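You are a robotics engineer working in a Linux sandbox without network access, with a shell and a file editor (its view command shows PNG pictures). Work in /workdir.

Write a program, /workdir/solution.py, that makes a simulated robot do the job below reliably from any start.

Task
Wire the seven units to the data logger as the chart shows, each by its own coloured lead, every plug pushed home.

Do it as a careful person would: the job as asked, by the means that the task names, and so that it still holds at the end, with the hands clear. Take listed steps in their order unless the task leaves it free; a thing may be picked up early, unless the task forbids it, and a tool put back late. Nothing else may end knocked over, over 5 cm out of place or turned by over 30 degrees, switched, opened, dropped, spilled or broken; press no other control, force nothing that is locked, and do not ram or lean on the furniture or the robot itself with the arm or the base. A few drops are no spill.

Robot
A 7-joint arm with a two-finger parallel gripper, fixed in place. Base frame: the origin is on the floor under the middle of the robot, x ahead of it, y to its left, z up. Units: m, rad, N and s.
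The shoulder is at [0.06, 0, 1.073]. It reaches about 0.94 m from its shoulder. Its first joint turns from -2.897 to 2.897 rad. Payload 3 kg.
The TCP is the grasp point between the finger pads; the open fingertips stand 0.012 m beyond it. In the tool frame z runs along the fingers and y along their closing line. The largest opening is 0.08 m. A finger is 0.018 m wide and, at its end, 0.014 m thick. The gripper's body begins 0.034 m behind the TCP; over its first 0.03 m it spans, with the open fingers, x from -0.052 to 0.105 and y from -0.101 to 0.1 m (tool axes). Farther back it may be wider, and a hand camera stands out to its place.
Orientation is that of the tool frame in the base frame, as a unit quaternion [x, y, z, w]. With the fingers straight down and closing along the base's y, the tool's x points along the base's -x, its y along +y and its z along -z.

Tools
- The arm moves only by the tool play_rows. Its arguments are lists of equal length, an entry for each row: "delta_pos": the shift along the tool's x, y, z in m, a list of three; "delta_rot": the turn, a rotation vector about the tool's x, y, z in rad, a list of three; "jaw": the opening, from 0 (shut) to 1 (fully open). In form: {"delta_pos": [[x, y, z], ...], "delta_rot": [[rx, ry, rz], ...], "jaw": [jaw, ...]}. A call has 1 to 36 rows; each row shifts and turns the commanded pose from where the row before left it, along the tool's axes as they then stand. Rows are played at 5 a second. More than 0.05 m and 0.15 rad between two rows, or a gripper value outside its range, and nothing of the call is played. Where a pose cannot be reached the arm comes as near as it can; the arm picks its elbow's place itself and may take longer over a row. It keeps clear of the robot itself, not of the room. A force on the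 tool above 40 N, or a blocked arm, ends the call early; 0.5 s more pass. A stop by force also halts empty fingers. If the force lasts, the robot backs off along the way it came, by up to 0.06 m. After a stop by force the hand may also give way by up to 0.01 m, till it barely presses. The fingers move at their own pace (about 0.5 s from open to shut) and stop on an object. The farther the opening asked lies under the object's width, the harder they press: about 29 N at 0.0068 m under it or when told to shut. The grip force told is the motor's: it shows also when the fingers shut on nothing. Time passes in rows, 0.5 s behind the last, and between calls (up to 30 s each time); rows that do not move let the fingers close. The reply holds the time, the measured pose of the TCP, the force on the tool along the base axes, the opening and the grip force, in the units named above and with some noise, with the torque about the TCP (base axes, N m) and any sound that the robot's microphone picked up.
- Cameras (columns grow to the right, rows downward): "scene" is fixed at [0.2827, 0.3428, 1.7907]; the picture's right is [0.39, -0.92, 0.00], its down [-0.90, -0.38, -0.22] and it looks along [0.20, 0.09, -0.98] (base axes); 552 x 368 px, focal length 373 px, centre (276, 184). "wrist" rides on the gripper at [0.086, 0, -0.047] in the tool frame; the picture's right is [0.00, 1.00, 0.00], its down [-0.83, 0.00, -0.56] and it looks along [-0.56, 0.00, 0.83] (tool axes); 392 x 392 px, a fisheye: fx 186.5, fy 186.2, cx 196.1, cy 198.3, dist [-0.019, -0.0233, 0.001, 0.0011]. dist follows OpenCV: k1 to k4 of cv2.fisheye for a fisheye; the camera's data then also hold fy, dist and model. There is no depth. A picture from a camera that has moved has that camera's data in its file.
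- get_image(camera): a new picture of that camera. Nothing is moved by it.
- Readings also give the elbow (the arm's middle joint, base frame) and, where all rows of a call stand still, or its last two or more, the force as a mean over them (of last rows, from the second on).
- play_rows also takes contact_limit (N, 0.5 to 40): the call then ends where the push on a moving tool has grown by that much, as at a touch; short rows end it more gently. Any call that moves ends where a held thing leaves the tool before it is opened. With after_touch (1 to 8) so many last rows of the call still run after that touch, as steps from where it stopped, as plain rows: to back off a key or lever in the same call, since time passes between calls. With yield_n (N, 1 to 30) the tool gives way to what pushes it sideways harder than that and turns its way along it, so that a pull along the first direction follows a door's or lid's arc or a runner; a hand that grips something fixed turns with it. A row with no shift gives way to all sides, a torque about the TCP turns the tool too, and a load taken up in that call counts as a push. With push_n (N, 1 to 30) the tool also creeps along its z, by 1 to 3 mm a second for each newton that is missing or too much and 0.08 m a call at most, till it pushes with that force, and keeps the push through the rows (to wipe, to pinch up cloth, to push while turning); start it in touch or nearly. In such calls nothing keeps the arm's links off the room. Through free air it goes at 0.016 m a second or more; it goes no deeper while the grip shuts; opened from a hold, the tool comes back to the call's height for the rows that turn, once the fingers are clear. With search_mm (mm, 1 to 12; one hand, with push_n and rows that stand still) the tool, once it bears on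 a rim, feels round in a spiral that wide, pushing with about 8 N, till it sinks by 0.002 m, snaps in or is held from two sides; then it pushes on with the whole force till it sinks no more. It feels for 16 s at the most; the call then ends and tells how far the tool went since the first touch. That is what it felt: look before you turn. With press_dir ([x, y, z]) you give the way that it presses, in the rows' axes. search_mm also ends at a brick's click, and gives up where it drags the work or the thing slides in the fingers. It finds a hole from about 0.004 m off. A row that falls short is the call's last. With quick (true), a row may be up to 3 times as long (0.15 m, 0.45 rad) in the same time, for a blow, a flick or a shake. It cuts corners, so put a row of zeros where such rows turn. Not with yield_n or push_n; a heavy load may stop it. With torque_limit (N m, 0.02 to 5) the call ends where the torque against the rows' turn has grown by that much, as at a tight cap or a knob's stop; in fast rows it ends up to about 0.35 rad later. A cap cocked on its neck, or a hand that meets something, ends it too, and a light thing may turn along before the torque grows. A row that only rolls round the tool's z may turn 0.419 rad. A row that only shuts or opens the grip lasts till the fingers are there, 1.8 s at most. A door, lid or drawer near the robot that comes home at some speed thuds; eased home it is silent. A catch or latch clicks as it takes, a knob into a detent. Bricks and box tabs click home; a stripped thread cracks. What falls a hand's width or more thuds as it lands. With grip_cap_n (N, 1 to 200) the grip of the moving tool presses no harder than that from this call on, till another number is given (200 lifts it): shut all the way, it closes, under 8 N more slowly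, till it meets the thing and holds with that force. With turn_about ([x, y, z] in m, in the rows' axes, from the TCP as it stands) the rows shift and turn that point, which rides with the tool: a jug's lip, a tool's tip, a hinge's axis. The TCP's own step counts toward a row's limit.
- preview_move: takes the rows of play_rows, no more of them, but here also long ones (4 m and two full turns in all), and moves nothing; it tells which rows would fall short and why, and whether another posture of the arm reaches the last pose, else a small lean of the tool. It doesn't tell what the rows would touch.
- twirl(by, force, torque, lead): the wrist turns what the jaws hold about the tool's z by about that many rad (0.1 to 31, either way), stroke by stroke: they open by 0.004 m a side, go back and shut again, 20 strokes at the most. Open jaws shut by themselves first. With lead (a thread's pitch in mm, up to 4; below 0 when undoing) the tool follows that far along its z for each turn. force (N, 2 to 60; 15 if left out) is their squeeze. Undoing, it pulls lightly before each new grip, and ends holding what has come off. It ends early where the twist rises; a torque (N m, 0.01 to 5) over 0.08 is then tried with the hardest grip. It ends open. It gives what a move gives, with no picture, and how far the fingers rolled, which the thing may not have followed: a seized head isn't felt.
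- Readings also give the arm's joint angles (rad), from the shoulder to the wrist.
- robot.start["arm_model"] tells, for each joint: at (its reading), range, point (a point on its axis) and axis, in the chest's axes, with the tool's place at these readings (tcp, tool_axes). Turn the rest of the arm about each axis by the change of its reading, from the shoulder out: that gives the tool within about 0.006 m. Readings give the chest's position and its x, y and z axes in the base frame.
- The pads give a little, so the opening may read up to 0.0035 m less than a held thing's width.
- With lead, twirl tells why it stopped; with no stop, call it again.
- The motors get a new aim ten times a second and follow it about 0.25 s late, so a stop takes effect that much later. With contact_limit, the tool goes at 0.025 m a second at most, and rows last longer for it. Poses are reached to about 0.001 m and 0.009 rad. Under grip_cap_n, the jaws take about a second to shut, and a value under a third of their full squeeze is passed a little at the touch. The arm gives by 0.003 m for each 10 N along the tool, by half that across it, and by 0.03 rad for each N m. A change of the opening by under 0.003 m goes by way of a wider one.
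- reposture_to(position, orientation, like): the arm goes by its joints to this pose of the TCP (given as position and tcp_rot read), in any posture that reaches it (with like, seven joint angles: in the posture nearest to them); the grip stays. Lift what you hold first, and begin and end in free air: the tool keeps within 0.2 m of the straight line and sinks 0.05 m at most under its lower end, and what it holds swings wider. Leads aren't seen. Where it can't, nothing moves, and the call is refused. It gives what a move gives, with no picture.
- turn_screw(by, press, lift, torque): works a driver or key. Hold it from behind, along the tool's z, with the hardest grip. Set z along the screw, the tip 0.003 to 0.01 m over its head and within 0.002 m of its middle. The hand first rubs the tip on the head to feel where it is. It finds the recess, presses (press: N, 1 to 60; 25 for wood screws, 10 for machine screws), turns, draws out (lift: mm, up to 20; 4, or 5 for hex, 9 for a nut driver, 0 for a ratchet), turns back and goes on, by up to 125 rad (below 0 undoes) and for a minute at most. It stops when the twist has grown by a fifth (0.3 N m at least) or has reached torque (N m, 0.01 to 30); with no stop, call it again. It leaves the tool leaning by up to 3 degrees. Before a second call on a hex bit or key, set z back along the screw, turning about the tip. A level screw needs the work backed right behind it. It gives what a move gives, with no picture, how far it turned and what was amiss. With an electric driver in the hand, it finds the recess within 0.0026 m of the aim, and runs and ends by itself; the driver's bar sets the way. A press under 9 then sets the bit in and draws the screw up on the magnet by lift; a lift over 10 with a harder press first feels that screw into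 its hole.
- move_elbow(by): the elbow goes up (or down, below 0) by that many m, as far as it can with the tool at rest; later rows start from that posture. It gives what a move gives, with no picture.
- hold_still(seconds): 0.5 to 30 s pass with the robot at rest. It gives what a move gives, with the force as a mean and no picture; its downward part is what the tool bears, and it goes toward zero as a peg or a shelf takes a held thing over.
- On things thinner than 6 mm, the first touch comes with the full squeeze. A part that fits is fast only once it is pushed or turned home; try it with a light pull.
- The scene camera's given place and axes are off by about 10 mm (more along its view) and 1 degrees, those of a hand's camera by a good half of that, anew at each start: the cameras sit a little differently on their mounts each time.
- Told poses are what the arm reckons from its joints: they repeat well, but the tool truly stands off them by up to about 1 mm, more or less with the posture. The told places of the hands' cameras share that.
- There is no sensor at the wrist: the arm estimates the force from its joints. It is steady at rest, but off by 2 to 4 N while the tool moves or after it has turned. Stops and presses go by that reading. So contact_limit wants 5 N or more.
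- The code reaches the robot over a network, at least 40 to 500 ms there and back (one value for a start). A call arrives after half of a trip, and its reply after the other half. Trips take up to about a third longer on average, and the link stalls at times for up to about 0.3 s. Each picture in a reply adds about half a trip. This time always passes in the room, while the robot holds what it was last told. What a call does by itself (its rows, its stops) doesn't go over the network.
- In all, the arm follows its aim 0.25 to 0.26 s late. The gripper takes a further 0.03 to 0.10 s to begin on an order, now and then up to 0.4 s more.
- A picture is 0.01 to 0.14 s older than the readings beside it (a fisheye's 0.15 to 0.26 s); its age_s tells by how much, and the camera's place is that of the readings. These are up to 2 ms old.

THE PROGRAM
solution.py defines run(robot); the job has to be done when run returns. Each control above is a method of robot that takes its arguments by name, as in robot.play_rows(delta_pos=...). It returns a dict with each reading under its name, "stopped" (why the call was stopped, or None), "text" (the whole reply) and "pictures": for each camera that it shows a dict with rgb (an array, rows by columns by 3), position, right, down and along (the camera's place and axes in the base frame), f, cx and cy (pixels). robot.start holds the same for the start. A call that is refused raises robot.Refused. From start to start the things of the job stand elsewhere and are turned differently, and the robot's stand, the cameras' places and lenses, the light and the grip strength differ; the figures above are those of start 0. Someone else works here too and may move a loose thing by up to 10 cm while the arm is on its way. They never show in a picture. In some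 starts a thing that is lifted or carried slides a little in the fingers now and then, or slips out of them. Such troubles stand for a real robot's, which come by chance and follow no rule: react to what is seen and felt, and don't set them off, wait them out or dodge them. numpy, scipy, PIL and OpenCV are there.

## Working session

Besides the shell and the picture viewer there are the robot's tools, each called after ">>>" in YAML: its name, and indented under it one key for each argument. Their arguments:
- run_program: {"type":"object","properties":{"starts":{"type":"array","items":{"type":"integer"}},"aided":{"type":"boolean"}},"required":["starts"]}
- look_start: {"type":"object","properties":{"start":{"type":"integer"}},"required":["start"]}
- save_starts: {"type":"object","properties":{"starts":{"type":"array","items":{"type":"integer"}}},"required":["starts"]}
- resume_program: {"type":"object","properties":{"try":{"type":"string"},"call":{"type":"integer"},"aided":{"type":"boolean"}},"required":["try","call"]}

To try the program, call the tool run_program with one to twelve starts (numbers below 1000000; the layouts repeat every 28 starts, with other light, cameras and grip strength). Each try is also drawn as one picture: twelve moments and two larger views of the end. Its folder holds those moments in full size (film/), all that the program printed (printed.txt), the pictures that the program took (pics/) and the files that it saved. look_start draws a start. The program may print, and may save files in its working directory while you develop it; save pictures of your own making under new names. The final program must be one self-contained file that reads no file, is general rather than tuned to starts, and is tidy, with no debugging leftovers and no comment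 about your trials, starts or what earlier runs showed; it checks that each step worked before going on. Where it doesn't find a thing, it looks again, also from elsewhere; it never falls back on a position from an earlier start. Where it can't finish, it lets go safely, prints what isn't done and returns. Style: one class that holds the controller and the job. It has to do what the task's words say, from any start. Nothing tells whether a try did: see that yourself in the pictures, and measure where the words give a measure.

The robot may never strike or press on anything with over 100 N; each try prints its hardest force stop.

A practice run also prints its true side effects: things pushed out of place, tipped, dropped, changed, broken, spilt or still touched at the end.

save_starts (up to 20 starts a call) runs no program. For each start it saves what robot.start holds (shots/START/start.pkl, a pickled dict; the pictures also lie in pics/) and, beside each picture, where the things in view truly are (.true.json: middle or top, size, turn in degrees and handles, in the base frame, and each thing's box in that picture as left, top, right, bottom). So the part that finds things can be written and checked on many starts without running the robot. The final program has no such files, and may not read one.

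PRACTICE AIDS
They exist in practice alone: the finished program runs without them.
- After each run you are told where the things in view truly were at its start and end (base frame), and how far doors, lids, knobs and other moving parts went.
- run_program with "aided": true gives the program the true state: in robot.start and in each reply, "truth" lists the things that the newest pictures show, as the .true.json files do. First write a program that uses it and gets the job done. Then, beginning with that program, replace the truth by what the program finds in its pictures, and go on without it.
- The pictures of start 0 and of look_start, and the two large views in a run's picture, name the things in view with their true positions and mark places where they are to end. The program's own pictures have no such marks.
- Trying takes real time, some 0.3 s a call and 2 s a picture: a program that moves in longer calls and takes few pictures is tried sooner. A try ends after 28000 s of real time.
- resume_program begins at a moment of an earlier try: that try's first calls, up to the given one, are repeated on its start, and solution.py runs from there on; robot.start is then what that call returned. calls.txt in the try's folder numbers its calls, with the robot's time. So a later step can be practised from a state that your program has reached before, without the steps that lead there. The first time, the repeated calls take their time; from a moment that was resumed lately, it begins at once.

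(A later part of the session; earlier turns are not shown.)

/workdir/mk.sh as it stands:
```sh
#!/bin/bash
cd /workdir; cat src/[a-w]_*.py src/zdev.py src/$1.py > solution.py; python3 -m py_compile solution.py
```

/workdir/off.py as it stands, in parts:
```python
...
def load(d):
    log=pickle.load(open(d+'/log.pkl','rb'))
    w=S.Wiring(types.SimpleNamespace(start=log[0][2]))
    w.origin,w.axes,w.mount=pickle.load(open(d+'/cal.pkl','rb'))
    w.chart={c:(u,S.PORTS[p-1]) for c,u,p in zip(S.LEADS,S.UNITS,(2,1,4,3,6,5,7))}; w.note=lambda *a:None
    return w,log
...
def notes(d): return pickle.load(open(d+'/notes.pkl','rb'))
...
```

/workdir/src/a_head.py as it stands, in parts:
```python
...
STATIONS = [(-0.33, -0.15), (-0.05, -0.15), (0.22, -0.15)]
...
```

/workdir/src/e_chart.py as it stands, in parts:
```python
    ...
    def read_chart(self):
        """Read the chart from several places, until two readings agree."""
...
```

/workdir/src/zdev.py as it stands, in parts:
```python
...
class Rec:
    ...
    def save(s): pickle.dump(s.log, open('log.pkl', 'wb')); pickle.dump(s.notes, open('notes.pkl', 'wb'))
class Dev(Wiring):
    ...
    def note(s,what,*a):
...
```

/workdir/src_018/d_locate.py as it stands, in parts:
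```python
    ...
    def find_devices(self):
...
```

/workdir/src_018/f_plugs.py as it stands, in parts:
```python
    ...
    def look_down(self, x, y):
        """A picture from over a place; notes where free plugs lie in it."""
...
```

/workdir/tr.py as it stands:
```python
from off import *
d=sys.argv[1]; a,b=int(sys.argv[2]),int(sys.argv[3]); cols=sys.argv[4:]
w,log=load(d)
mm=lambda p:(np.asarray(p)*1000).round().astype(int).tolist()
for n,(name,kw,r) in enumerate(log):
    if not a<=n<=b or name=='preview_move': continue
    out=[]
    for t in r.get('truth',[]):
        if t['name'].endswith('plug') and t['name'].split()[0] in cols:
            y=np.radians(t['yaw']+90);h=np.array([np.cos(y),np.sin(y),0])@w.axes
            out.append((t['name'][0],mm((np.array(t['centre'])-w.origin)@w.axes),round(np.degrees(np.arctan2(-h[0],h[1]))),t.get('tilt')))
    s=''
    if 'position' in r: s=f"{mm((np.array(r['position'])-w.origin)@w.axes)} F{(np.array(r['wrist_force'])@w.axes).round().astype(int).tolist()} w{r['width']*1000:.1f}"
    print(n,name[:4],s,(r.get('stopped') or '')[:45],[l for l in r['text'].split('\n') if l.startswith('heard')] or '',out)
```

```bash
cd /workdir && ls runs/031_start64 runs/031_start66; cat runs/031_start64/printed.txt | tail -5; cat > t39.py <<'EOF'
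from off import *
import glob,os
for p in sorted(glob.glob('runs/*/notes.pkl')):
    if int(p[5:8]) not in (*range(16,19),30,31): continue
    d=os.path.dirname(p)
    try: w,log=load(d)
    except Exception as e: continue
    N=notes(d)
    for i,(name,kw,r) in enumerate(log):
        if name=='play_rows' and kw.get('contact_limit')==6 and kw['jaw'][0]>0.05:
            pl=(np.array(r['position'])-w.origin)@w.axes; ax=w.axes.T@S.Rotation.from_quat(r['tcp_rot']).as_matrix()
            p0=(np.array(log[i-1][2]['position'])-w.origin)@w.axes
            goal=p0[2]+sum(np.array(kw['delta_pos']))@ax[2]
            if pl[1]>-0.06:
                fl=[n for n in N if n[1]<=i][-1][4]; by={s.name:s.x for s in S.UNITS+S.PORTS}
                near=sorted((round((by[n]-pl[0])*1000) for n,c in fl),key=abs)[:2]
                h=np.degrees(np.arctan2(ax[0,0],-ax[1,0]))
                print(d[5:],i,'STOP' if r['stopped'] else '    ',np.round(pl*1000).astype(int),'goal %.0f'%(goal*1000),'head %.0f tilt %.0f'%(h,np.degrees(np.arccos(-ax[2,2]))),'open %.0f'%(r['width']*1000),near)
EOF
python3 t39.py > v/stops.txt; grep STOP v/stops.txt; echo; grep -v STOP v/stops.txt | awk '{print}' | sort -t'[' -k2 | awk -F'[][]' '{split($2,a," "); if (a[2]>-45) print}'
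```

```text
runs/031_start64:
cal.pkl
dev.txt
pics
printed.txt
solution.py

runs/031_start66:
cal.pkl
dev.txt
pics
printed.txt
solution.py
016_start29 89 STOP [ 43 -32  21] goal 17 head 1 tilt 14 open 37 [220]
017_start13 718 STOP [149 -48  21] goal 14 head -9 tilt 3 open 12 [-35, -111]
018_start15 489 STOP [152 -48  28] goal 20 head 3 tilt 2 open 27 [-38, 111]
018_start15 507 STOP [152 -49  23] goal 19 head 10 tilt 2 open 24 [-38, 111]
030_start16 682 STOP [145 -33  24] goal 17 head -2 tilt 14 open 29 [43, -69]
030_start16 700 STOP [144 -32  22] goal 16 head -2 tilt 13 open 30 [44, -68]
030_start16 718 STOP [145 -33  20] goal 16 head -2 tilt 13 open 30 [43, -69]
030_start21 221 STOP [-86 -29  28] goal 14 head 1 tilt 3 open 25 [48, -102]
031_start27 118 STOP [-106  -30   21] goal 16 head -2 tilt 14 open 29 [106, -156]
031_start27 144 STOP [-150  -25   22] goal 15 head 0 tilt 14 open 26 [-112, 112]
031_start27 161 STOP [-151  -33   28] goal 14 head 0 tilt 2 open 23 [-111, 113]
031_start56 146 STOP [-26 -26  22] goal 16 head -1 tilt 14 open 33 [140, -236]
031_start56 163 STOP [-38 -52  27] goal 14 head -13 tilt 3 open 17 [152, -224]
031_start56 344 STOP [185 -47  23] goal 13 head 0 tilt 3 open 32 [-71, 77]
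031_start56 361 STOP [175 -37  23] goal 13 head 0 tilt 3 open 32 [-61, 88]
031_start56 400 STOP [163 -44  22] goal 14 head 5 tilt 3 open 32 [-49, -87]
031_start58 406 STOP [-215  -27   20] goal 17 head 1 tilt 8 open 29 [-48, 101]
031_start68 481 STOP [-187  -39   23] goal 14 head -5 tilt 3 open 23 [73, -75]

030_start19 96      [ -5 -41  16] goal 16 head -9 tilt 14 open 33 [-257]
031_start26 93      [ 40 -43  16] goal 16 head 10 tilt 14 open 33 [223]
017_start12 168      [-141  -30   17] goal 16 head -1 tilt 14 open 26 [-121, 141]
018_start40 443      [-183  -30   16] goal 16 head 0 tilt 13 open 33 [69, -80]
017_start12 193      [-185  -27   16] goal 16 head 0 tilt 14 open 26 [-78, 147]
031_start26 346      [-193  -31   17] goal 16 head -3 tilt 14 open 29 [-70, 117]
031_start68 253      [-229  -42   16] goal 16 head 3 tilt 14 open 29 [-109, 115]
016_start35 67      [-32 -44  16] goal 16 head -9 tilt 14 open 25 []
016_start35 167      [-376  -41   15] goal 16 head 4 tilt 14 open 35 [114, 189]
030_start19 71      [-45 -44  16] goal 16 head 3 tilt 14 open 22 []
030_start18 392      [-459  -36   16] goal 15 head 1 tilt 14 open 32 [47, 197]
030_start20 68      [-50 -41  16] goal 15 head -9 tilt 14 open 25 []
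031_start23 199      [-66 -41  15] goal 15 head 5 tilt 14 open 26 [66, 142]
017_start62 208      [169 -25  17] goal 16 head -0 tilt 14 open 28 [93, -93]
016_start9 164      [204 -31  17] goal 17 head 1 tilt 14 open 32 [59, -166]
016_start29 167      [307 -41  15] goal 16 head -5 tilt 14 open 26 [-44, -119]
```

```bash
cd /workdir && tail -n 4 runs/031_start64/dev.txt runs/031_start66/dev.txt | cut -c1-200; ls runs/031_start64/pics | tail -1; ls runs/031_start66/pics | tail -1; ls -la --time-style=full-iso runs/031_start*/dev.txt | cut -c30-; free -m; python3 sq.py 031_start68 270 420; python3 tr.py runs/031_start68 337 420 purple | grep -v get_ | cut -c1-200 | grep -v "w79\|w80"
```

```text
==> runs/031_start64/dev.txt <==
     entry [0.4, -1.4, -0.3]  [-0.8, -1.4, 0.9]
     press [0.3, 3.1, -0.4] snap [3.3, -14.2, 1.8]
[266] t=449 purple->TRACKER at [84.0, -117.6] 13 m0.94 grip c0.0 h13 d3 hold None
[266] t=449 purple->port 5 at [37.1, -128.3] 13 m0.93 grip c0.0 h13 d3 hold None

==> runs/031_start66/dev.txt <==
     hand SONAR tilt 14 w 0.0168 [([-0.0, 1.7, 0.3], 89)]
     entry [-16.6, -60.0, -23.7]  [0.6, 0.9, -1.1]
     search [-17.2, -52.2, -23.3]  [0.7, 0.6, -1.0]
the white plug did not find the mouth of SONAR
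314_wrist.png
573_wrist.png
1 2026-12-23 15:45:15.415870461 +0000 runs/031_start23/dev.txt
4 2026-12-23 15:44:14.891873179 +0000 runs/031_start24/dev.txt
2 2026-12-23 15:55:53.715841796 +0000 runs/031_start25/dev.txt
7 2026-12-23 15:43:29.235875229 +0000 runs/031_start26/dev.txt
2 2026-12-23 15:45:41.211869302 +0000 runs/031_start27/dev.txt
3 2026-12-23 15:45:41.575869286 +0000 runs/031_start50/dev.txt
6 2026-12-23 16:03:13.975822024 +0000 runs/031_start56/dev.txt
6 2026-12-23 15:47:09.831865323 +0000 runs/031_start58/dev.txt
4 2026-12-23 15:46:05.043868232 +0000 runs/031_start59/dev.txt
1 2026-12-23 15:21:40.131934020 +0000 runs/031_start64/dev.txt
3 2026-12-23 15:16:37.927947591 +0000 runs/031_start66/dev.txt
4 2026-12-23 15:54:19.507846026 +0000 runs/031_start68/dev.txt
               total        used        free      shared  buff/cache   available
Mem:            3984         329        2346          13        1540        3654
Swap:              0           0           0
338 play [105, -90, 79] F[1, 1, 1] w60.1   []
340 play [78, -103, 73] F[0, 2, 2] w27.0   []
341 play [104, -89, 34] F[-1, -1, 1] w27.0   []
342 play [105, -89, 18] F[-1, -1, 2] w27.0   []
343 play [105, -89, 18] F[0, -1, 2] w0.0   []
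344 play [105, -89, 18] F[0, -1, 1] w13.0   []
345 play [106, -96, 90] F[0, 1, 1] w13.0   []
355 play [107, -81, 84] F[0, 2, 0] w59.8   []
357 play [67, -93, 74] F[-1, 2, 0] w23.8   []
358 play [105, -82, 35] F[-1, 1, -1] w23.4   []
359 play [105, -81, 19] F[-1, 1, 2] w23.4   []
360 play [105, -81, 19] F[0, 1, 1] w0.0   []
361 play [105, -81, 19] F[-1, 1, 1] w13.0   []
362 play [107, -88, 90] F[0, 1, 0] w13.0   []
372 play [246, -170, 85] F[1, 0, 1] w60.1   []
374 play [246, -170, 75] F[1, 0, 1] w11.2   []
375 play [246, -170, 36] F[1, 0, 1] w11.2   []
376 play [247, -170, 21] F[-1, 0, 2] w11.2   []
377 play [246, -170, 21] F[-1, 0, 2] w0.0   []
378 play [246, -170, 21] F[-1, 0, 2] w13.0   []
379 play [249, -176, 89] F[0, 0, 0] w13.0   []
389 play [108, -75, 82] F[0, 2, 0] w60.1   []
391 play [66, -82, 71] F[-1, 1, 0] w24.1   []
392 play [105, -76, 32] F[-3, 1, 1] w23.8   []
393 play [105, -76, 17] F[-1, 0, 1] w23.8   []
394 play [105, -76, 16] F[0, 0, 2] w0.0   []
395 play [105, -76, 17] F[0, 0, 1] w13.0   []
396 play [106, -83, 90] F[1, -1, -1] w13.0   []
406 play [93, -71, 80] F[0, -1, 0] w59.8   []
408 play [53, -78, 69] F[1, -1, -1] w31.7   []
409 play [92, -71, 30] F[0, 0, -1] w31.7   []
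410 play [92, -71, 16] F[-2, -1, 3] w31.3 stopped in row 4: the force on the tool chang  []
411 play [91, -72, 17] F[-1, 0, 2] w31.7   []
412 play [92, -72, 17] F[-1, -1, 1] w2.5   []
413 play [52, -79, 21] F[0, 0, 1] w2.2   []
414 play [41, -110, 32] F[-1, 1, 0] w2.5   []
415 play [40, -118, 20] F[0, 0, 0] w2.5   []
416 play [41, -118, 20] F[-1, -1, 0] w13.3   []
417 play [38, -124, 89] F[0, -2, -3] w13.3   []
```

View /workdir/v/a.png

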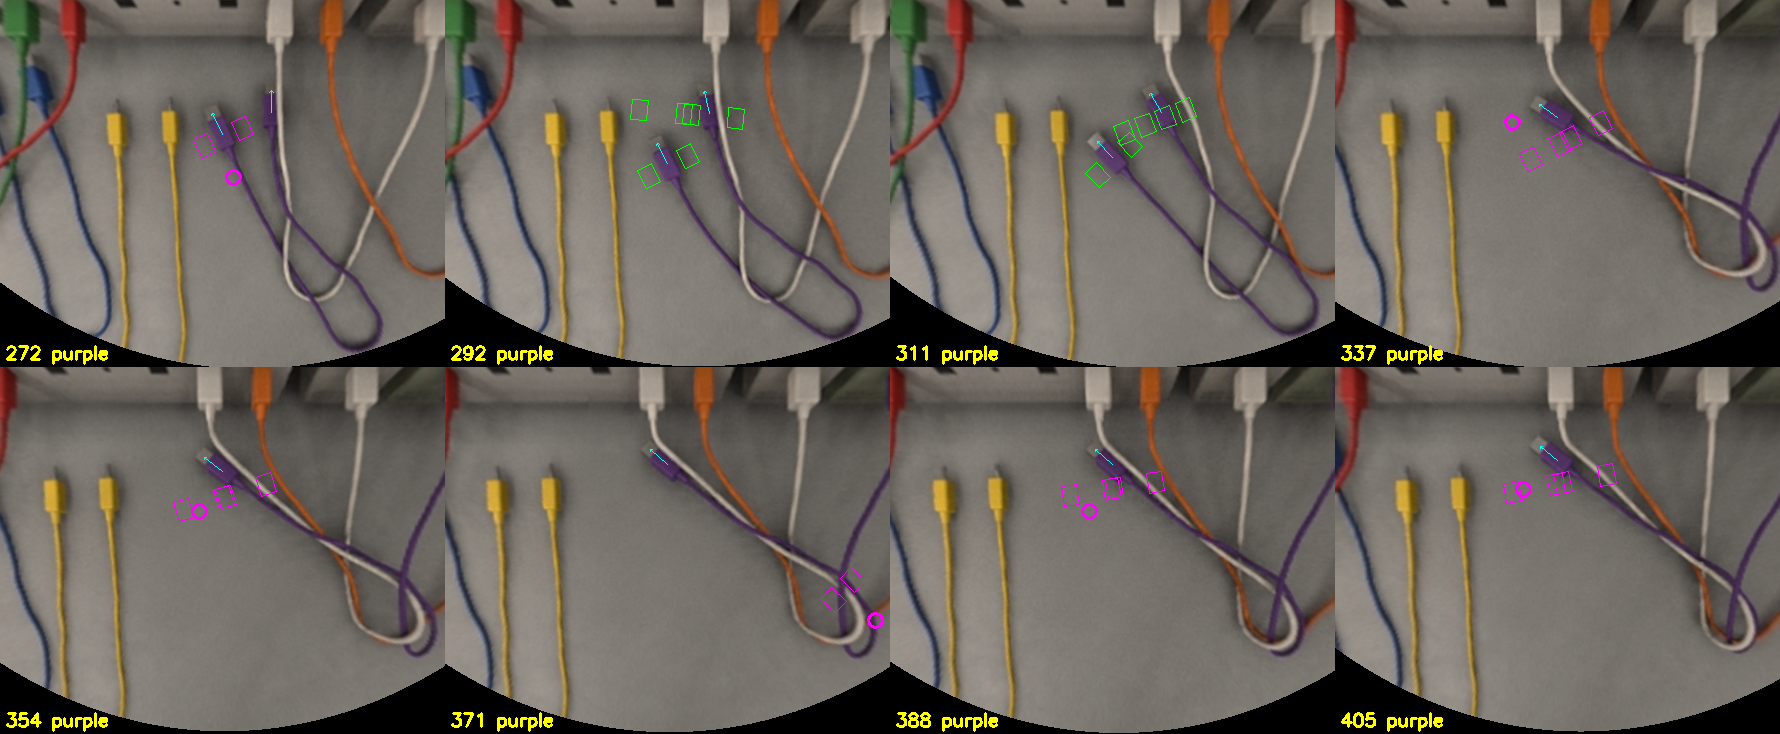

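```bash
cd /workdir && grep -v "^     near" runs/031_start66/dev.txt | cut -c1-170 | tail -42; ls runs/031_start66/pics | tail -12; python3 - <<'EOF'
from PIL import Image
import glob
fs=sorted(glob.glob('runs/031_start66/pics/*_wrist.png'))[-6:]
W=Image.new('RGB',(588*3,588*2))
for i,f in enumerate(fs): W.paste(Image.open(f).resize((588,588)),(588*(i%3),588*(i//3)))
W.save('v/a.png')
EOF
```

```text
the fingers closed to 0.0000 m on the yellow lead
[225] t=177 yellow->port 4 at [-29.0, -41.8] 39 m0.88 grip None hold 2.8 b60 (c0.3 h22 d59)
[225] t=177 yellow->BUMPER at [-70.1, -65.9] 37 m0.86 grip c4.2 h20 d2 hold 2.7 b56 (c0.3 h35 d54 fl3)
   DRAW [225] t=177 yellow [-70.1, -65.9] 2.7 b56 (c0.3 h35 d54 fl3) to [-4.3, -148.9]
the fingers closed to 0.0000 m on the yellow lead
[252] t=204 yellow->port 4 at [-29.4, -37.9] 37 m0.96 grip None hold 2.5 b3 (c1.8 h8 d3)
[252] t=204 yellow->BUMPER at [-71.5, -63.6] 41 m0.95 grip c3.5 h24 d3 hold 3.3 b72 (c0.3 h30 d71)
   DRAW [252] t=204 yellow [-71.5, -63.6] 3.3 b72 (c0.3 h30 d71) to [1.5, -184.7]
the fingers closed to 0.0000 m on the yellow lead
[282] t=233 yellow->port 4 at [-29.6, -40.3] 36 m0.94 grip c1.5 h10 d3 hold 1.4 b44 (c0.3 h24 d43)
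[282] t=233 yellow->BUMPER at [-68.4, -64.1] 38 m0.93 grip c3.5 h20 d2 hold 3.0 b88 (c0.3 h26 d87)
   DRAW [282] t=233 yellow [-68.4, -64.1] 3.0 b88 (c0.3 h26 d87) to [35.8, -205.7]
the fingers closed to 0.0000 m on the yellow lead
[312] t=261 yellow->port 4 at [-29.2, -42.7] 37 m0.89 grip c4.2 h11 d3 hold 1.4 b48 (c0.3 h31 d48)
[312] t=261 yellow->BUMPER at [-67.9, -67.4] 35 m0.87 grip c3.1 h27 d3 hold 1.2 b36 (c0.3 h27 d36)
   DRAW [312] t=261 yellow [-67.9, -67.4] 1.2 b36 (c0.3 h27 d36) to [-67.9, -120.0]
the fingers closed to 0.0000 m on the yellow lead
[337] t=286 yellow->port 4 at [-29.5, -40.9] 36 m0.93 grip c1.5 h10 d3 hold 1.6 b48 (c0.3 h19 d47 fl2)
[337] t=286 yellow->BUMPER at [-68.3, -64.5] 37 m0.92 grip c3.5 h20 d3 hold 3.5 b100 (c0.3 h31 d99)
   DRAW [337] t=286 yellow [-29.5, -40.9] 1.6 b48 (c0.3 h19 d47 fl2) to [10.5, -80.0]
the fingers closed to 0.0000 m on the yellow lead
[367] t=315 yellow->port 4 at [-28.8, -37.6] 37 m0.93 grip None hold 3.8 b160 (c0.3 h37 d159)
[367] t=315 yellow->BUMPER at [-71.6, -61.4] 35 m0.87 grip c10.5 h18 d1 RUN50 hold 4.4 b128 (c0.3 h35 d126 fl15)
   DRAW [367] t=315 yellow [-71.6, -61.4] 4.4 b128 (c0.3 h35 d126 fl15) to [-71.0, -262.9]
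the fingers closed to 0.0000 m on the yellow lead
[394] t=340 yellow->port 4 at [-27.4, -39.3] 39 m0.90 grip None hold 3.2 b64 (c0.3 h30 d64)
[394] t=340 yellow->BUMPER at [-67.9, -66.1] 37 m0.87 grip c3.5 h28 d6 hold 3.1 b100 (c0.3 h31 d100)
   DRAW [394] t=340 yellow [-67.9, -66.1] 3.1 b100 (c0.3 h31 d100) to [23.5, -188.7]
the fingers closed to 0.0000 m on the yellow lead
   REFIT white [-139.2, -98.6, 9.7] m0.39
[420] t=369 white->SONAR at [128.6, -131.5] 25 m0.96 grip c31.5 h25 d6 sh RUN50 hold 3.1 b48 (c1.9 h25 d47)
[420] t=369 white->SONAR at [-139.2, -98.6] 53 m0.00 grip None hold 1.7 b48 (c0.3 h33 d45 fl34)
   DRAW [420] t=369 white [128.6, -131.5] 3.1 b48 (c1.9 h25 d47) to [178.6, -190.0]
something lies in the way of the fingers at the white lead
[448] t=395 white->SONAR at [128.4, -134.3] 26 m0.98 grip c4.8 h26 d6 hold 4.2 b3 (c2.9 h26 d3 sh)
something lies in the way of the fingers at the white plug
[481] t=421 white->port 6 at [128.3, -133.0] 26 m0.99 grip c6.1 h26 d2 sh AS-40 hold 5.7 b64 (c0.3 h21 d64)
[481] t=421 white->SONAR at [172.2, -110.9] 28 m0.99 grip c2.3 h19 d1 sh hold 3.8 b160 (c0.4 h45 d158)
     hand SONAR tilt 14 w 0.0168 [([-0.0, 1.7, 0.3], 89)]
     entry [-16.6, -60.0, -23.7]  [0.6, 0.9, -1.1]
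     search [-17.2, -52.2, -23.3]  [0.7, 0.6, -1.0]
the white plug did not find the mouth of SONAR
523_wrist.json
523_wrist.png
528_wrist.json
528_wrist.png
535_wrist.json
535_wrist.png
557_wrist.json
557_wrist.png
565_wrist.json
565_wrist.png
573_wrist.json
573_wrist.png
```

View /workdir/v/a.png

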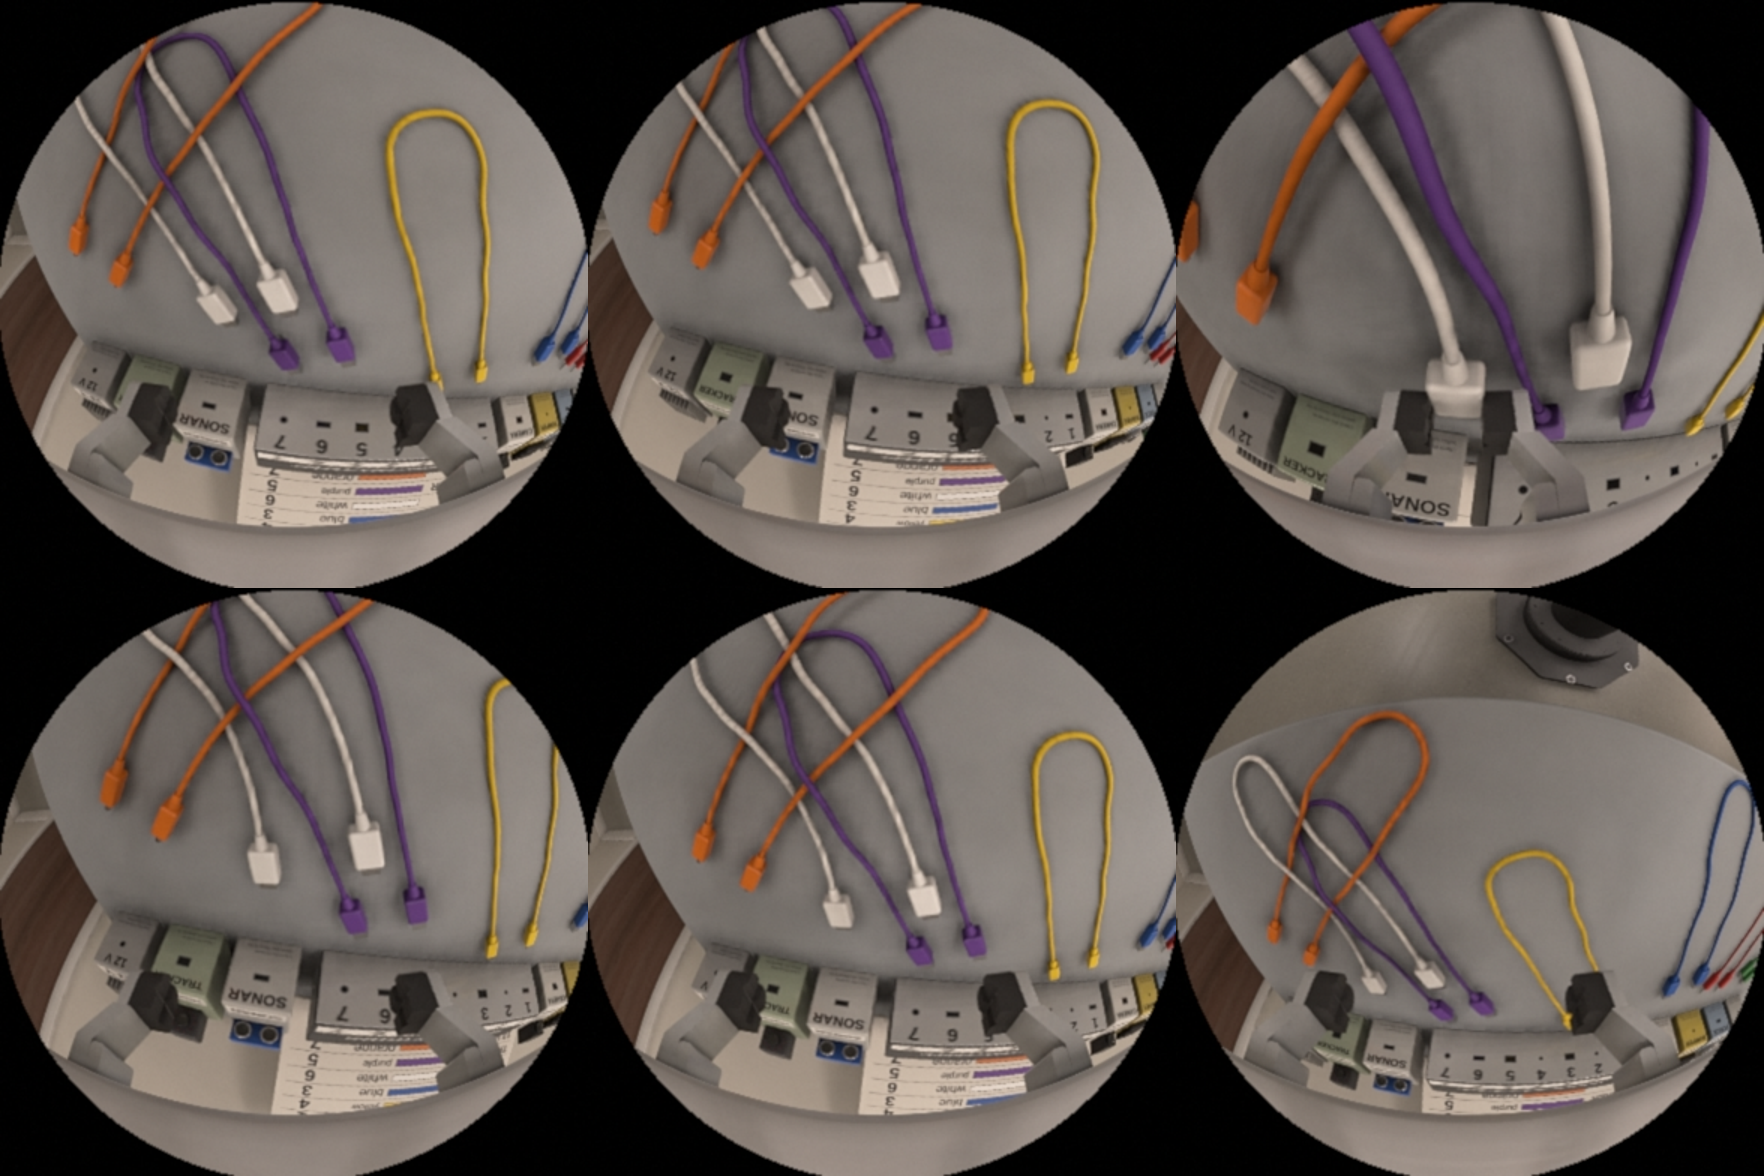

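```bash
cd /workdir && head -30 runs/031_start66/dev.txt | cut -c1-200; ls runs | grep -o "start[0-9]*" | sort -u | tr '\n' ' '; echo; ls -d runs/*start10 runs/*start38 runs/*start8 runs/*start36; ls runs/031_start66/pics | grep png | tr '\n' ' '; cat runs/031_start66/pics/000_wrist.json | head -c 1500; grep -v "^     near" runs/031_start64/dev.txt | cut -c1-170 | head -50
```

```text
     touch [-48.0, -200.0, 0.0] 2.9 [-1.1, -0.6, 1.7] 0.7394 0.7543
     touch [-64.0, -152.0, 0.0] 2.0 [1.4, 0.3, 0.4] 0.7394 0.7534
     touch [104.0, -200.0, 0.0] 2.5 [-1.2, -0.6, 1.8] 0.7394 0.7539
frame [ 0.6792 -0.1455  0.7394] mount [7.4, 1.5, 8.2, 0.1, -0.9, 9.7]
order ('yellow', 'white', 'blue', 'red', 'green', 'purple', 'orange') {('yellow', 'blue'): 1.0, ('yellow', 'red'): 1.2}
   REFIT yellow [-73.7, -67.2, 2.6] m0.21
[201] t=152 yellow->BUMPER at [-39.9, -18.3] 17 m0.00 grip None hold 5.0 b112 (c0.3 h32 d109)
[201] t=152 yellow->BUMPER at [-77.5, -48.9] 28 m0.00 grip None hold 1.0 b28 (c0.3 h25 d26)
   DRAW [201] t=152 yellow [-77.5, -48.9] 1.0 b28 (c0.3 h25 d26) to [-77.5, -90.0]
the fingers closed to 0.0000 m on the yellow lead
[225] t=177 yellow->port 4 at [-29.0, -41.8] 39 m0.88 grip None hold 2.8 b60 (c0.3 h22 d59)
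[225] t=177 yellow->BUMPER at [-70.1, -65.9] 37 m0.86 grip c4.2 h20 d2 hold 2.7 b56 (c0.3 h35 d54 fl3)
   DRAW [225] t=177 yellow [-70.1, -65.9] 2.7 b56 (c0.3 h35 d54 fl3) to [-4.3, -148.9]
the fingers closed to 0.0000 m on the yellow lead
[252] t=204 yellow->port 4 at [-29.4, -37.9] 37 m0.96 grip None hold 2.5 b3 (c1.8 h8 d3)
[252] t=204 yellow->BUMPER at [-71.5, -63.6] 41 m0.95 grip c3.5 h24 d3 hold 3.3 b72 (c0.3 h30 d71)
   DRAW [252] t=204 yellow [-71.5, -63.6] 3.3 b72 (c0.3 h30 d71) to [1.5, -184.7]
the fingers closed to 0.0000 m on the yellow lead
[282] t=233 yellow->port 4 at [-29.6, -40.3] 36 m0.94 grip c1.5 h10 d3 hold 1.4 b44 (c0.3 h24 d43)
[282] t=233 yellow->BUMPER at [-68.4, -64.1] 38 m0.93 grip c3.5 h20 d2 hold 3.0 b88 (c0.3 h26 d87)
   DRAW [282] t=233 yellow [-68.4, -64.1] 3.0 b88 (c0.3 h26 d87) to [35.8, -205.7]
the fingers closed to 0.0000 m on the yellow lead
[312] t=261 yellow->port 4 at [-29.2, -42.7] 37 m0.89 grip c4.2 h11 d3 hold 1.4 b48 (c0.3 h31 d48)
[312] t=261 yellow->BUMPER at [-67.9, -67.4] 35 m0.87 grip c3.1 h27 d3 hold 1.2 b36 (c0.3 h27 d36)
   DRAW [312] t=261 yellow [-67.9, -67.4] 1.2 b36 (c0.3 h27 d36) to [-67.9, -120.0]
the fingers closed to 0.0000 m on the yellow lead
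[337] t=286 yellow->port 4 at [-29.5, -40.9] 36 m0.93 grip c1.5 h10 d3 hold 1.6 b48 (c0.3 h19 d47 fl2)
[337] t=286 yellow->BUMPER at [-68.3, -64.5] 37 m0.92 grip c3.5 h20 d3 hold 3.5 b100 (c0.3 h31 d99)
   DRAW [337] t=286 yellow [-29.5, -40.9] 1.6 b48 (c0.3 h19 d47 fl2) to [10.5, -80.0]
the fingers closed to 0.0000 m on the yellow lead
start0 start1 start10 start11 start12 start13 start14 start15 start16 start17 start18 start19 start2 start20 start21 start22 start23 start24 start25 start26 start27 start29 start3 start33 start34 start35 start4 start40 start41 start5 start50 start56 start58 start59 start6 start62 start64 start66 start68 start7 start8 start9 
runs/008_start10
runs/011_start8
000_scene.png 000_wrist.png 003_wrist.png 006_wrist.png 008_wrist.png 011_wrist.png 013_wrist.png 015_wrist.png 018_wrist.png 020_wrist.png 024_wrist.png 028_wrist.png 031_wrist.png 040_wrist.png 049_wrist.png 058_wrist.png 067_wrist.png 075_wrist.png 084_wrist.png 093_wrist.png 101_wrist.png 110_wrist.png 136_wrist.png 144_wrist.png 153_wrist.png 162_wrist.png 169_wrist.png 175_wrist.png 183_wrist.png 192_wrist.png 200_wrist.png 206_wrist.png 209_wrist.png 214_wrist.png 218_wrist.png 223_wrist.png 226_wrist.png 229_wrist.png 245_wrist.png 250_wrist.png 253_wrist.png 255_wrist.png 271_wrist.png 277_wrist.png 282_wrist.png 285_wrist.png 301_wrist.png 308_wrist.png 314_wrist.png 317_wrist.png 333_wrist.png 340_wrist.png 346_wrist.png 348_wrist.png 363_wrist.png 369_wrist.png 373_wrist.png 375_wrist.png 391_wrist.png 398_wrist.png 404_wrist.png 407_wrist.png 421_wrist.png 427_wrist.png 433_wrist.png 435_wrist.png 451_wrist.png 456_wrist.png 460_wrist.png 462_wrist.png 477_wrist.png 484_wrist.png 489_wrist.png 494_wrist.png 508_wrist.png 516_wrist.png 523_wrist.png 528_wrist.png 535_wrist.png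 557_wrist.png 565_wrist.png 573_wrist.png {"position": [0.4367, 0.0839, 1.0758], "right": [-0.0028, 1.0, 0.0013], "down": [0.825, 0.0015, 0.5651], "along": [0.5651, 0.0026, -0.825], "f": 186.5, "cx": 196.1, "cy": 198.3, "fy": 186.2, "dist": [-0.019, -0.0233, 0.001, 0.0011], "model": "fisheye", "age_s": 0.214}     touch [0.0, -200.0, 0.0] -2.0 [-0.6, -0.6, -0.6] 0.7421 0.7521
frame [0.6188 0.4123 0.7402] mount [-6.0, -3.8, -2.0, -1.5, -4.3, -2.7]
order ('yellow', 'blue', 'red', 'green', 'purple', 'white', 'orange') {('yellow', 'blue'): 1.0, ('yellow', 'red'): 1.0, ('red', 'green'): 0.2, ('purple', 'white'): 0.3}
[65] t=107 yellow->port 4 at [-8.7, -53.9] -14 m0.91 grip c0.0 h-14 d2 hold None
[65] t=107 yellow->BUMPER at [-51.1, -42.3] -8 m0.90 grip c0.0 h-8 d3 hold None
     hand BUMPER tilt 14 w 0.011 [([-0.2, 2.6, -0.2], 90)]
     entry [0.5, -3.6, 0.1]  [-0.7, 2.0, -2.2]
     press [0.4, 0.5, -0.0] snap [3.2, -4.7, 1.1]
[90] t=150 yellow->port 4 at [-11.8, -51.5] -35 m0.86 grip c0.9 h-18 d6 hold None
     hand port 4 tilt 14 w 0.0111 [([1.0, 3.1, -0.2], 91)]
     entry [0.7, -3.9, 0.2]  [1.0, 1.3, 0.2]
     press [0.8, 0.4, 0.5] snap [-1.3, -3.8, -1.8]
[115] t=191 blue->port 3 at [-124.8, -51.3] 0 m0.93 grip c0.0 h-0 d2 hold None
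[115] t=191 blue->CAMERA at [-169.3, -58.8] 12 m0.92 grip c0.0 h12 d3 hold None
     hand port 3 tilt 14 w 0.0152 [([0.1, 1.4, 0.8], 91)]
     entry [0.6, -4.1, -0.7]  [3.2, 0.2, -2.1]
     press [0.8, 1.0, -0.8] snap [1.8, -18.0, -0.5]
[140] t=232 blue->CAMERA at [-169.5, -58.6] 9 m0.92 grip c0.0 h9 d3 hold None
     hand CAMERA tilt 14 w 0.0151 [([-0.3, 1.6, -0.2], 90)]
     entry [1.0, -3.4, 0.3]  [1.1, 0.7, -0.9]
     press [0.9, 1.6, 0.7] snap [2.7, -19.7, 4.7]
[165] t=274 red->BEACON at [-304.7, -98.1] 22 m0.94 grip c0.0 h22 d3 hold None
[165] t=274 red->port 2 at [-259.8, -80.2] 20 m0.95 grip c1.9 h20 d6 AS40 hold None
     hand BEACON tilt 14 w 0.0111 [([1.3, 2.8, -0.2], 90)]
     entry [0.6, -3.4, -0.7]  [0.1, 0.4, 0.5]
     press [0.7, 1.2, -0.2] snap [4.3, -18.2, 3.2]
[190] t=315 red->port 2 at [-261.3, -75.8] -18 m0.86 grip c1.9 h-18 d2 AS-30 hold None
     hand port 2 tilt 14 w 0.011 [([-0.1, 1.0, 0.8], 91)]
     entry [0.5, -3.5, -0.2]  [2.9, 0.1, -4.6]
     press [0.7, 1.6, -0.1] snap [2.0, -18.5, 1.8]
[216] t=360 green->port 1 at [-363.6, -146.2] 11 m0.95 grip c0.0 h11 d3 hold None
[216] t=360 green->FORCE at [-410.9, -154.9] 10 m0.92 grip c0.0 h10 d2 hold None
     hand port 1 tilt 14 w 0.0172 [([-0.2, 0.3, 0.8], 91)]
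     entry [1.0, -3.9, -1.0]  [3.5, 1.9, 1.5]
     press [0.9, 0.7, -0.8] snap [1.5, -5.4, -0.2]
[241] t=404 green->FORCE at [-407.7, -151.1] 64 m0.95 grip c0.0 h64 d3 hold None
     hand FORCE tilt 14 w 0.0171 [([0.5, -1.6, 0.8], 90)]
     entry [0.4, -1.4, -0.3]  [-0.8, -1.4, 0.9]
     press [0.3, 3.1, -0.4] snap [3.3, -14.2, 1.8]
[266] t=449 purple->TRACKER at [84.0, -117.6] 13 m0.94 grip c0.0 h13 d3 hold None
[266] t=449 purple->port 5 at [37.1, -128.3] 13 m0.93 grip c0.0 h13 d3 hold Nonels: cannot access 'runs/*start38': No such file or directory
ls: cannot access 'runs/*start36': No such file or directory
```

```bash
cd /workdir && cat > src/x5.py <<'EOF'
def run(robot):
    rec=Rec(robot); w=Dev(rec)
    try:
        w.find_devices(); w.read_chart(); w.note('found')
        w.look_down(*STATIONS[0]); w.look_down(*STATIONS[1])
    except Exception: traceback.print_exc()
    finally: rec.save()
EOF
./mk.sh x5; python3 - <<'EOF'
import pickle
log=pickle.load(open('/workdir/runs/030_start18/log.pkl','rb'))
print(log[0][2].keys()); print(log[0][2]['arm_model'])
print(log[17][2]['text'])
for i,l in enumerate(log[:40]):
    if l[0]=='play_rows': print(i,l[2].get('joint angles') or [k for k in l[2] if 'joint' in k])
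EOF
```

```text
dict_keys(['stopped', 'text', 'time_s', 'position', 'tcp_rot', 'wrist_force', 'moment', 'width', 'finger_force', 'joint angles', 'elbow', 'chest position', 'chest axes', 'truth', 'pictures', 'arm_model'])
{'at': [-0.5887, -0.60912, -0.244, 2.57052, -0.15149, 1.16972, -0.73112], 'range': [[-2.86234, 2.86234], [-1.72788, 1.72788], [-2.86234, 2.86234], [0.10472, 3.03687], [-2.86234, 2.86234], [-0.57596, 3.12414], [-3.64774, 2.07694]], 'point': [[0.06, 0.0, 0.0], [0.06, 0.0, 0.0], [-0.0904, 0.1004, 0.2592], [-0.0468, 0.0474, 0.305], [0.2319, -0.2192, 0.2304], [0.2319, -0.2192, 0.2304], [0.2974, -0.278, 0.1234]], 'axis': [[0.0, 0.0, 1.0], [0.5553, 0.8316, 0.0], [-0.4758, 0.3177, 0.8202], [0.7036, 0.697, 0.1382], [0.6856, -0.6148, -0.3899], [0.6674, 0.7447, -0.0008], [-0.0001, -0.001, -1.0]], 'slides': [False, False, False, False, False, False, False], 'tcp': [0.2974, -0.2781, 0.0234], 'tool_axes': [[-1.0, -0.0004, 0.0001], [-0.0004, 1.0, -0.001], [-0.0001, -0.001, -1.0]]}
every row is in reach
1 [-0.279, 0.04, 0.047, 2.255, 0.054, 0.705, -0.274]
3 [-0.325, 0.429, 0.061, 2.164, 0.133, 0.316, -0.396]
5 [-0.609, 0.562, 0.353, 2.033, 0.145, 0.398, -1.054]
7 [-0.805, 0.571, 0.646, 2.264, 0.483, -0.262, -0.86]
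9 [0.398, 0.616, -0.579, 2.089, 0.581, 0.305, 0.01]
11 [0.23, 0.578, -0.51, 1.861, 0.326, 0.895, -0.442]
13 [-0.232, 0.672, -0.349, 1.819, 0.658, 0.553, -1.033]
15 [0.777, 0.534, -0.473, 2.149, 0.478, 0.307, -0.056]
18 [-0.065, 0.424, -0.08, 1.829, 0.894, 0.154, -0.962]
21 [-0.258, 0.496, 0.12, 1.721, 1.127, 0.089, -1.267]
24 [0.611, 0.616, -0.379, 1.716, 0.314, 1.115, 0.094]
27 [0.319, 0.6, -0.532, 1.803, 0.281, 1.08, -0.335]
30 [-0.14, 0.894, -0.553, 1.321, 0.305, 1.25, -0.686]
33 [0.663, 0.372, -0.438, 2.087, 0.246, 0.833, 0.07]
36 [0.775, 0.449, -0.398, 1.962, 0.276, 0.878, 0.216]
39 [0.309, 0.407, -0.581, 2.079, 0.265, 0.831, -0.435]
```

>>> run_program:
  starts: [66,38]
  aided: true

```text
start 66: the program ran to its end; ended at 49 s after 44 calls; force stops 0; side effects: none; picture: runs/032_start66/film.png
truly, at the start (base frame, m): red lead middle [0.457, 0.132, 0.743]; red plug middle [0.595, 0.134, 0.746], turned -99.0 degrees; red plug middle [0.587, 0.087, 0.746], turned -99.0 degrees; green lead middle [0.478, 0.286, 0.743]; green plug middle [0.603, 0.233, 0.746], turned -123.0 degrees; green plug middle [0.577, 0.193, 0.746], turned -123.0 degrees; yellow lead middle [0.513, -0.169, 0.743]; yellow plug middle [0.614, -0.076, 0.746], turned -57.0 degrees; yellow plug middle [0.64, -0.116, 0.746], turned -57.0 degrees; blue lead middle [0.439, -0.021, 0.743]; blue plug middle [0.562, 0.04, 0.747], turned -74.0 degrees; blue plug middle [0.575, -0.006, 0.747], turned -74.0 degrees; white lead middle [0.442, -0.36, 0.745]; white plug middle [0.57, -0.32, 0.746], turned -63.0 degrees; white plug middle [0.549, -0.276, 0.746], turned -65.0 degrees; purple lead middle [0.488, -0.303, 0.744]
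truly, at the end (base frame, m): red lead middle [0.457, 0.132, 0.743]; red plug middle [0.595, 0.134, 0.746], turned -99.0 degrees; red plug middle [0.587, 0.087, 0.746], turned -99.0 degrees; green lead middle [0.478, 0.286, 0.743]; green plug middle [0.603, 0.233, 0.746], turned -123.0 degrees; green plug middle [0.577, 0.193, 0.746], turned -123.0 degrees; yellow lead middle [0.513, -0.169, 0.743]; yellow plug middle [0.614, -0.076, 0.746], turned -57.0 degrees; yellow plug middle [0.64, -0.116, 0.746], turned -57.0 degrees; blue lead middle [0.439, -0.021, 0.743]; blue plug middle [0.562, 0.04, 0.747], turned -74.0 degrees; blue plug middle [0.575, -0.006, 0.747], turned -74.0 degrees; white lead middle [0.442, -0.36, 0.745]; white plug middle [0.57, -0.32, 0.746], turned -63.0 degrees; white plug middle [0.549, -0.276, 0.746], turned -65.0 degrees; purple lead middle [0.488, -0.303, 0.744]
frame [ 0.6792 -0.1458  0.7401] mount [7.1, 1.9, 7.9, -0.9, -0.4, 9.3]

start 38: the program ran to its end; ended at 52 s after 41 calls; force stops 0; side effects: none; picture: runs/032_start38/film.png
truly, at the start (base frame, m): red lead middle [0.457, 0.132, 0.743]; red plug middle [0.595, 0.134, 0.746], turned -99.0 degrees; red plug middle [0.587, 0.087, 0.746], turned -99.0 degrees; green lead middle [0.478, 0.286, 0.743]; green plug middle [0.603, 0.233, 0.746], turned -123.0 degrees; green plug middle [0.577, 0.193, 0.746], turned -123.0 degrees; yellow lead middle [0.512, -0.169, 0.743]; yellow plug middle [0.614, -0.076, 0.746], turned -57.0 degrees; yellow plug middle [0.64, -0.116, 0.746], turned -57.0 degrees; blue lead middle [0.439, -0.021, 0.743]; blue plug middle [0.562, 0.04, 0.747], turned -74.0 degrees; blue plug middle [0.575, -0.006, 0.747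], turned -74.0 degrees; white lead middle [0.442, -0.361, 0.745]; white plug middle [0.57, -0.321, 0.746], turned -63.0 degrees; white plug middle [0.549, -0.277, 0.746], turned -66.0 degrees; purple lead middle [0.488, -0.303, 0.744]
truly, at the end (base frame, m): red lead middle [0.457, 0.132, 0.743]; red plug middle [0.595, 0.134, 0.746], turned -99.0 degrees; red plug middle [0.587, 0.087, 0.746], turned -99.0 degrees; green lead middle [0.478, 0.286, 0.743]; green plug middle [0.603, 0.233, 0.746], turned -123.0 degrees; green plug middle [0.577, 0.193, 0.746], turned -123.0 degrees; yellow lead middle [0.512, -0.169, 0.743]; yellow plug middle [0.614, -0.076, 0.746], turned -57.0 degrees; yellow plug middle [0.64, -0.116, 0.746], turned -57.0 degrees; blue lead middle [0.439, -0.021, 0.743]; blue plug middle [0.562, 0.04, 0.747], turned -74.0 degrees; blue plug middle [0.575, -0.006, 0.747], turned -74.0 degrees; white lead middle [0.442, -0.361, 0.745]; white plug middle [0.57, -0.321, 0.746], turned -63.0 degrees; white plug middle [0.549, -0.277, 0.746], turned -66.0 degrees; purple lead middle [0.488, -0.303, 0.744]
frame [ 0.6788 -0.1482  0.7398] mount [-4.7, 4.6, 0.7, -1.2, -5.0, 2.3]
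```

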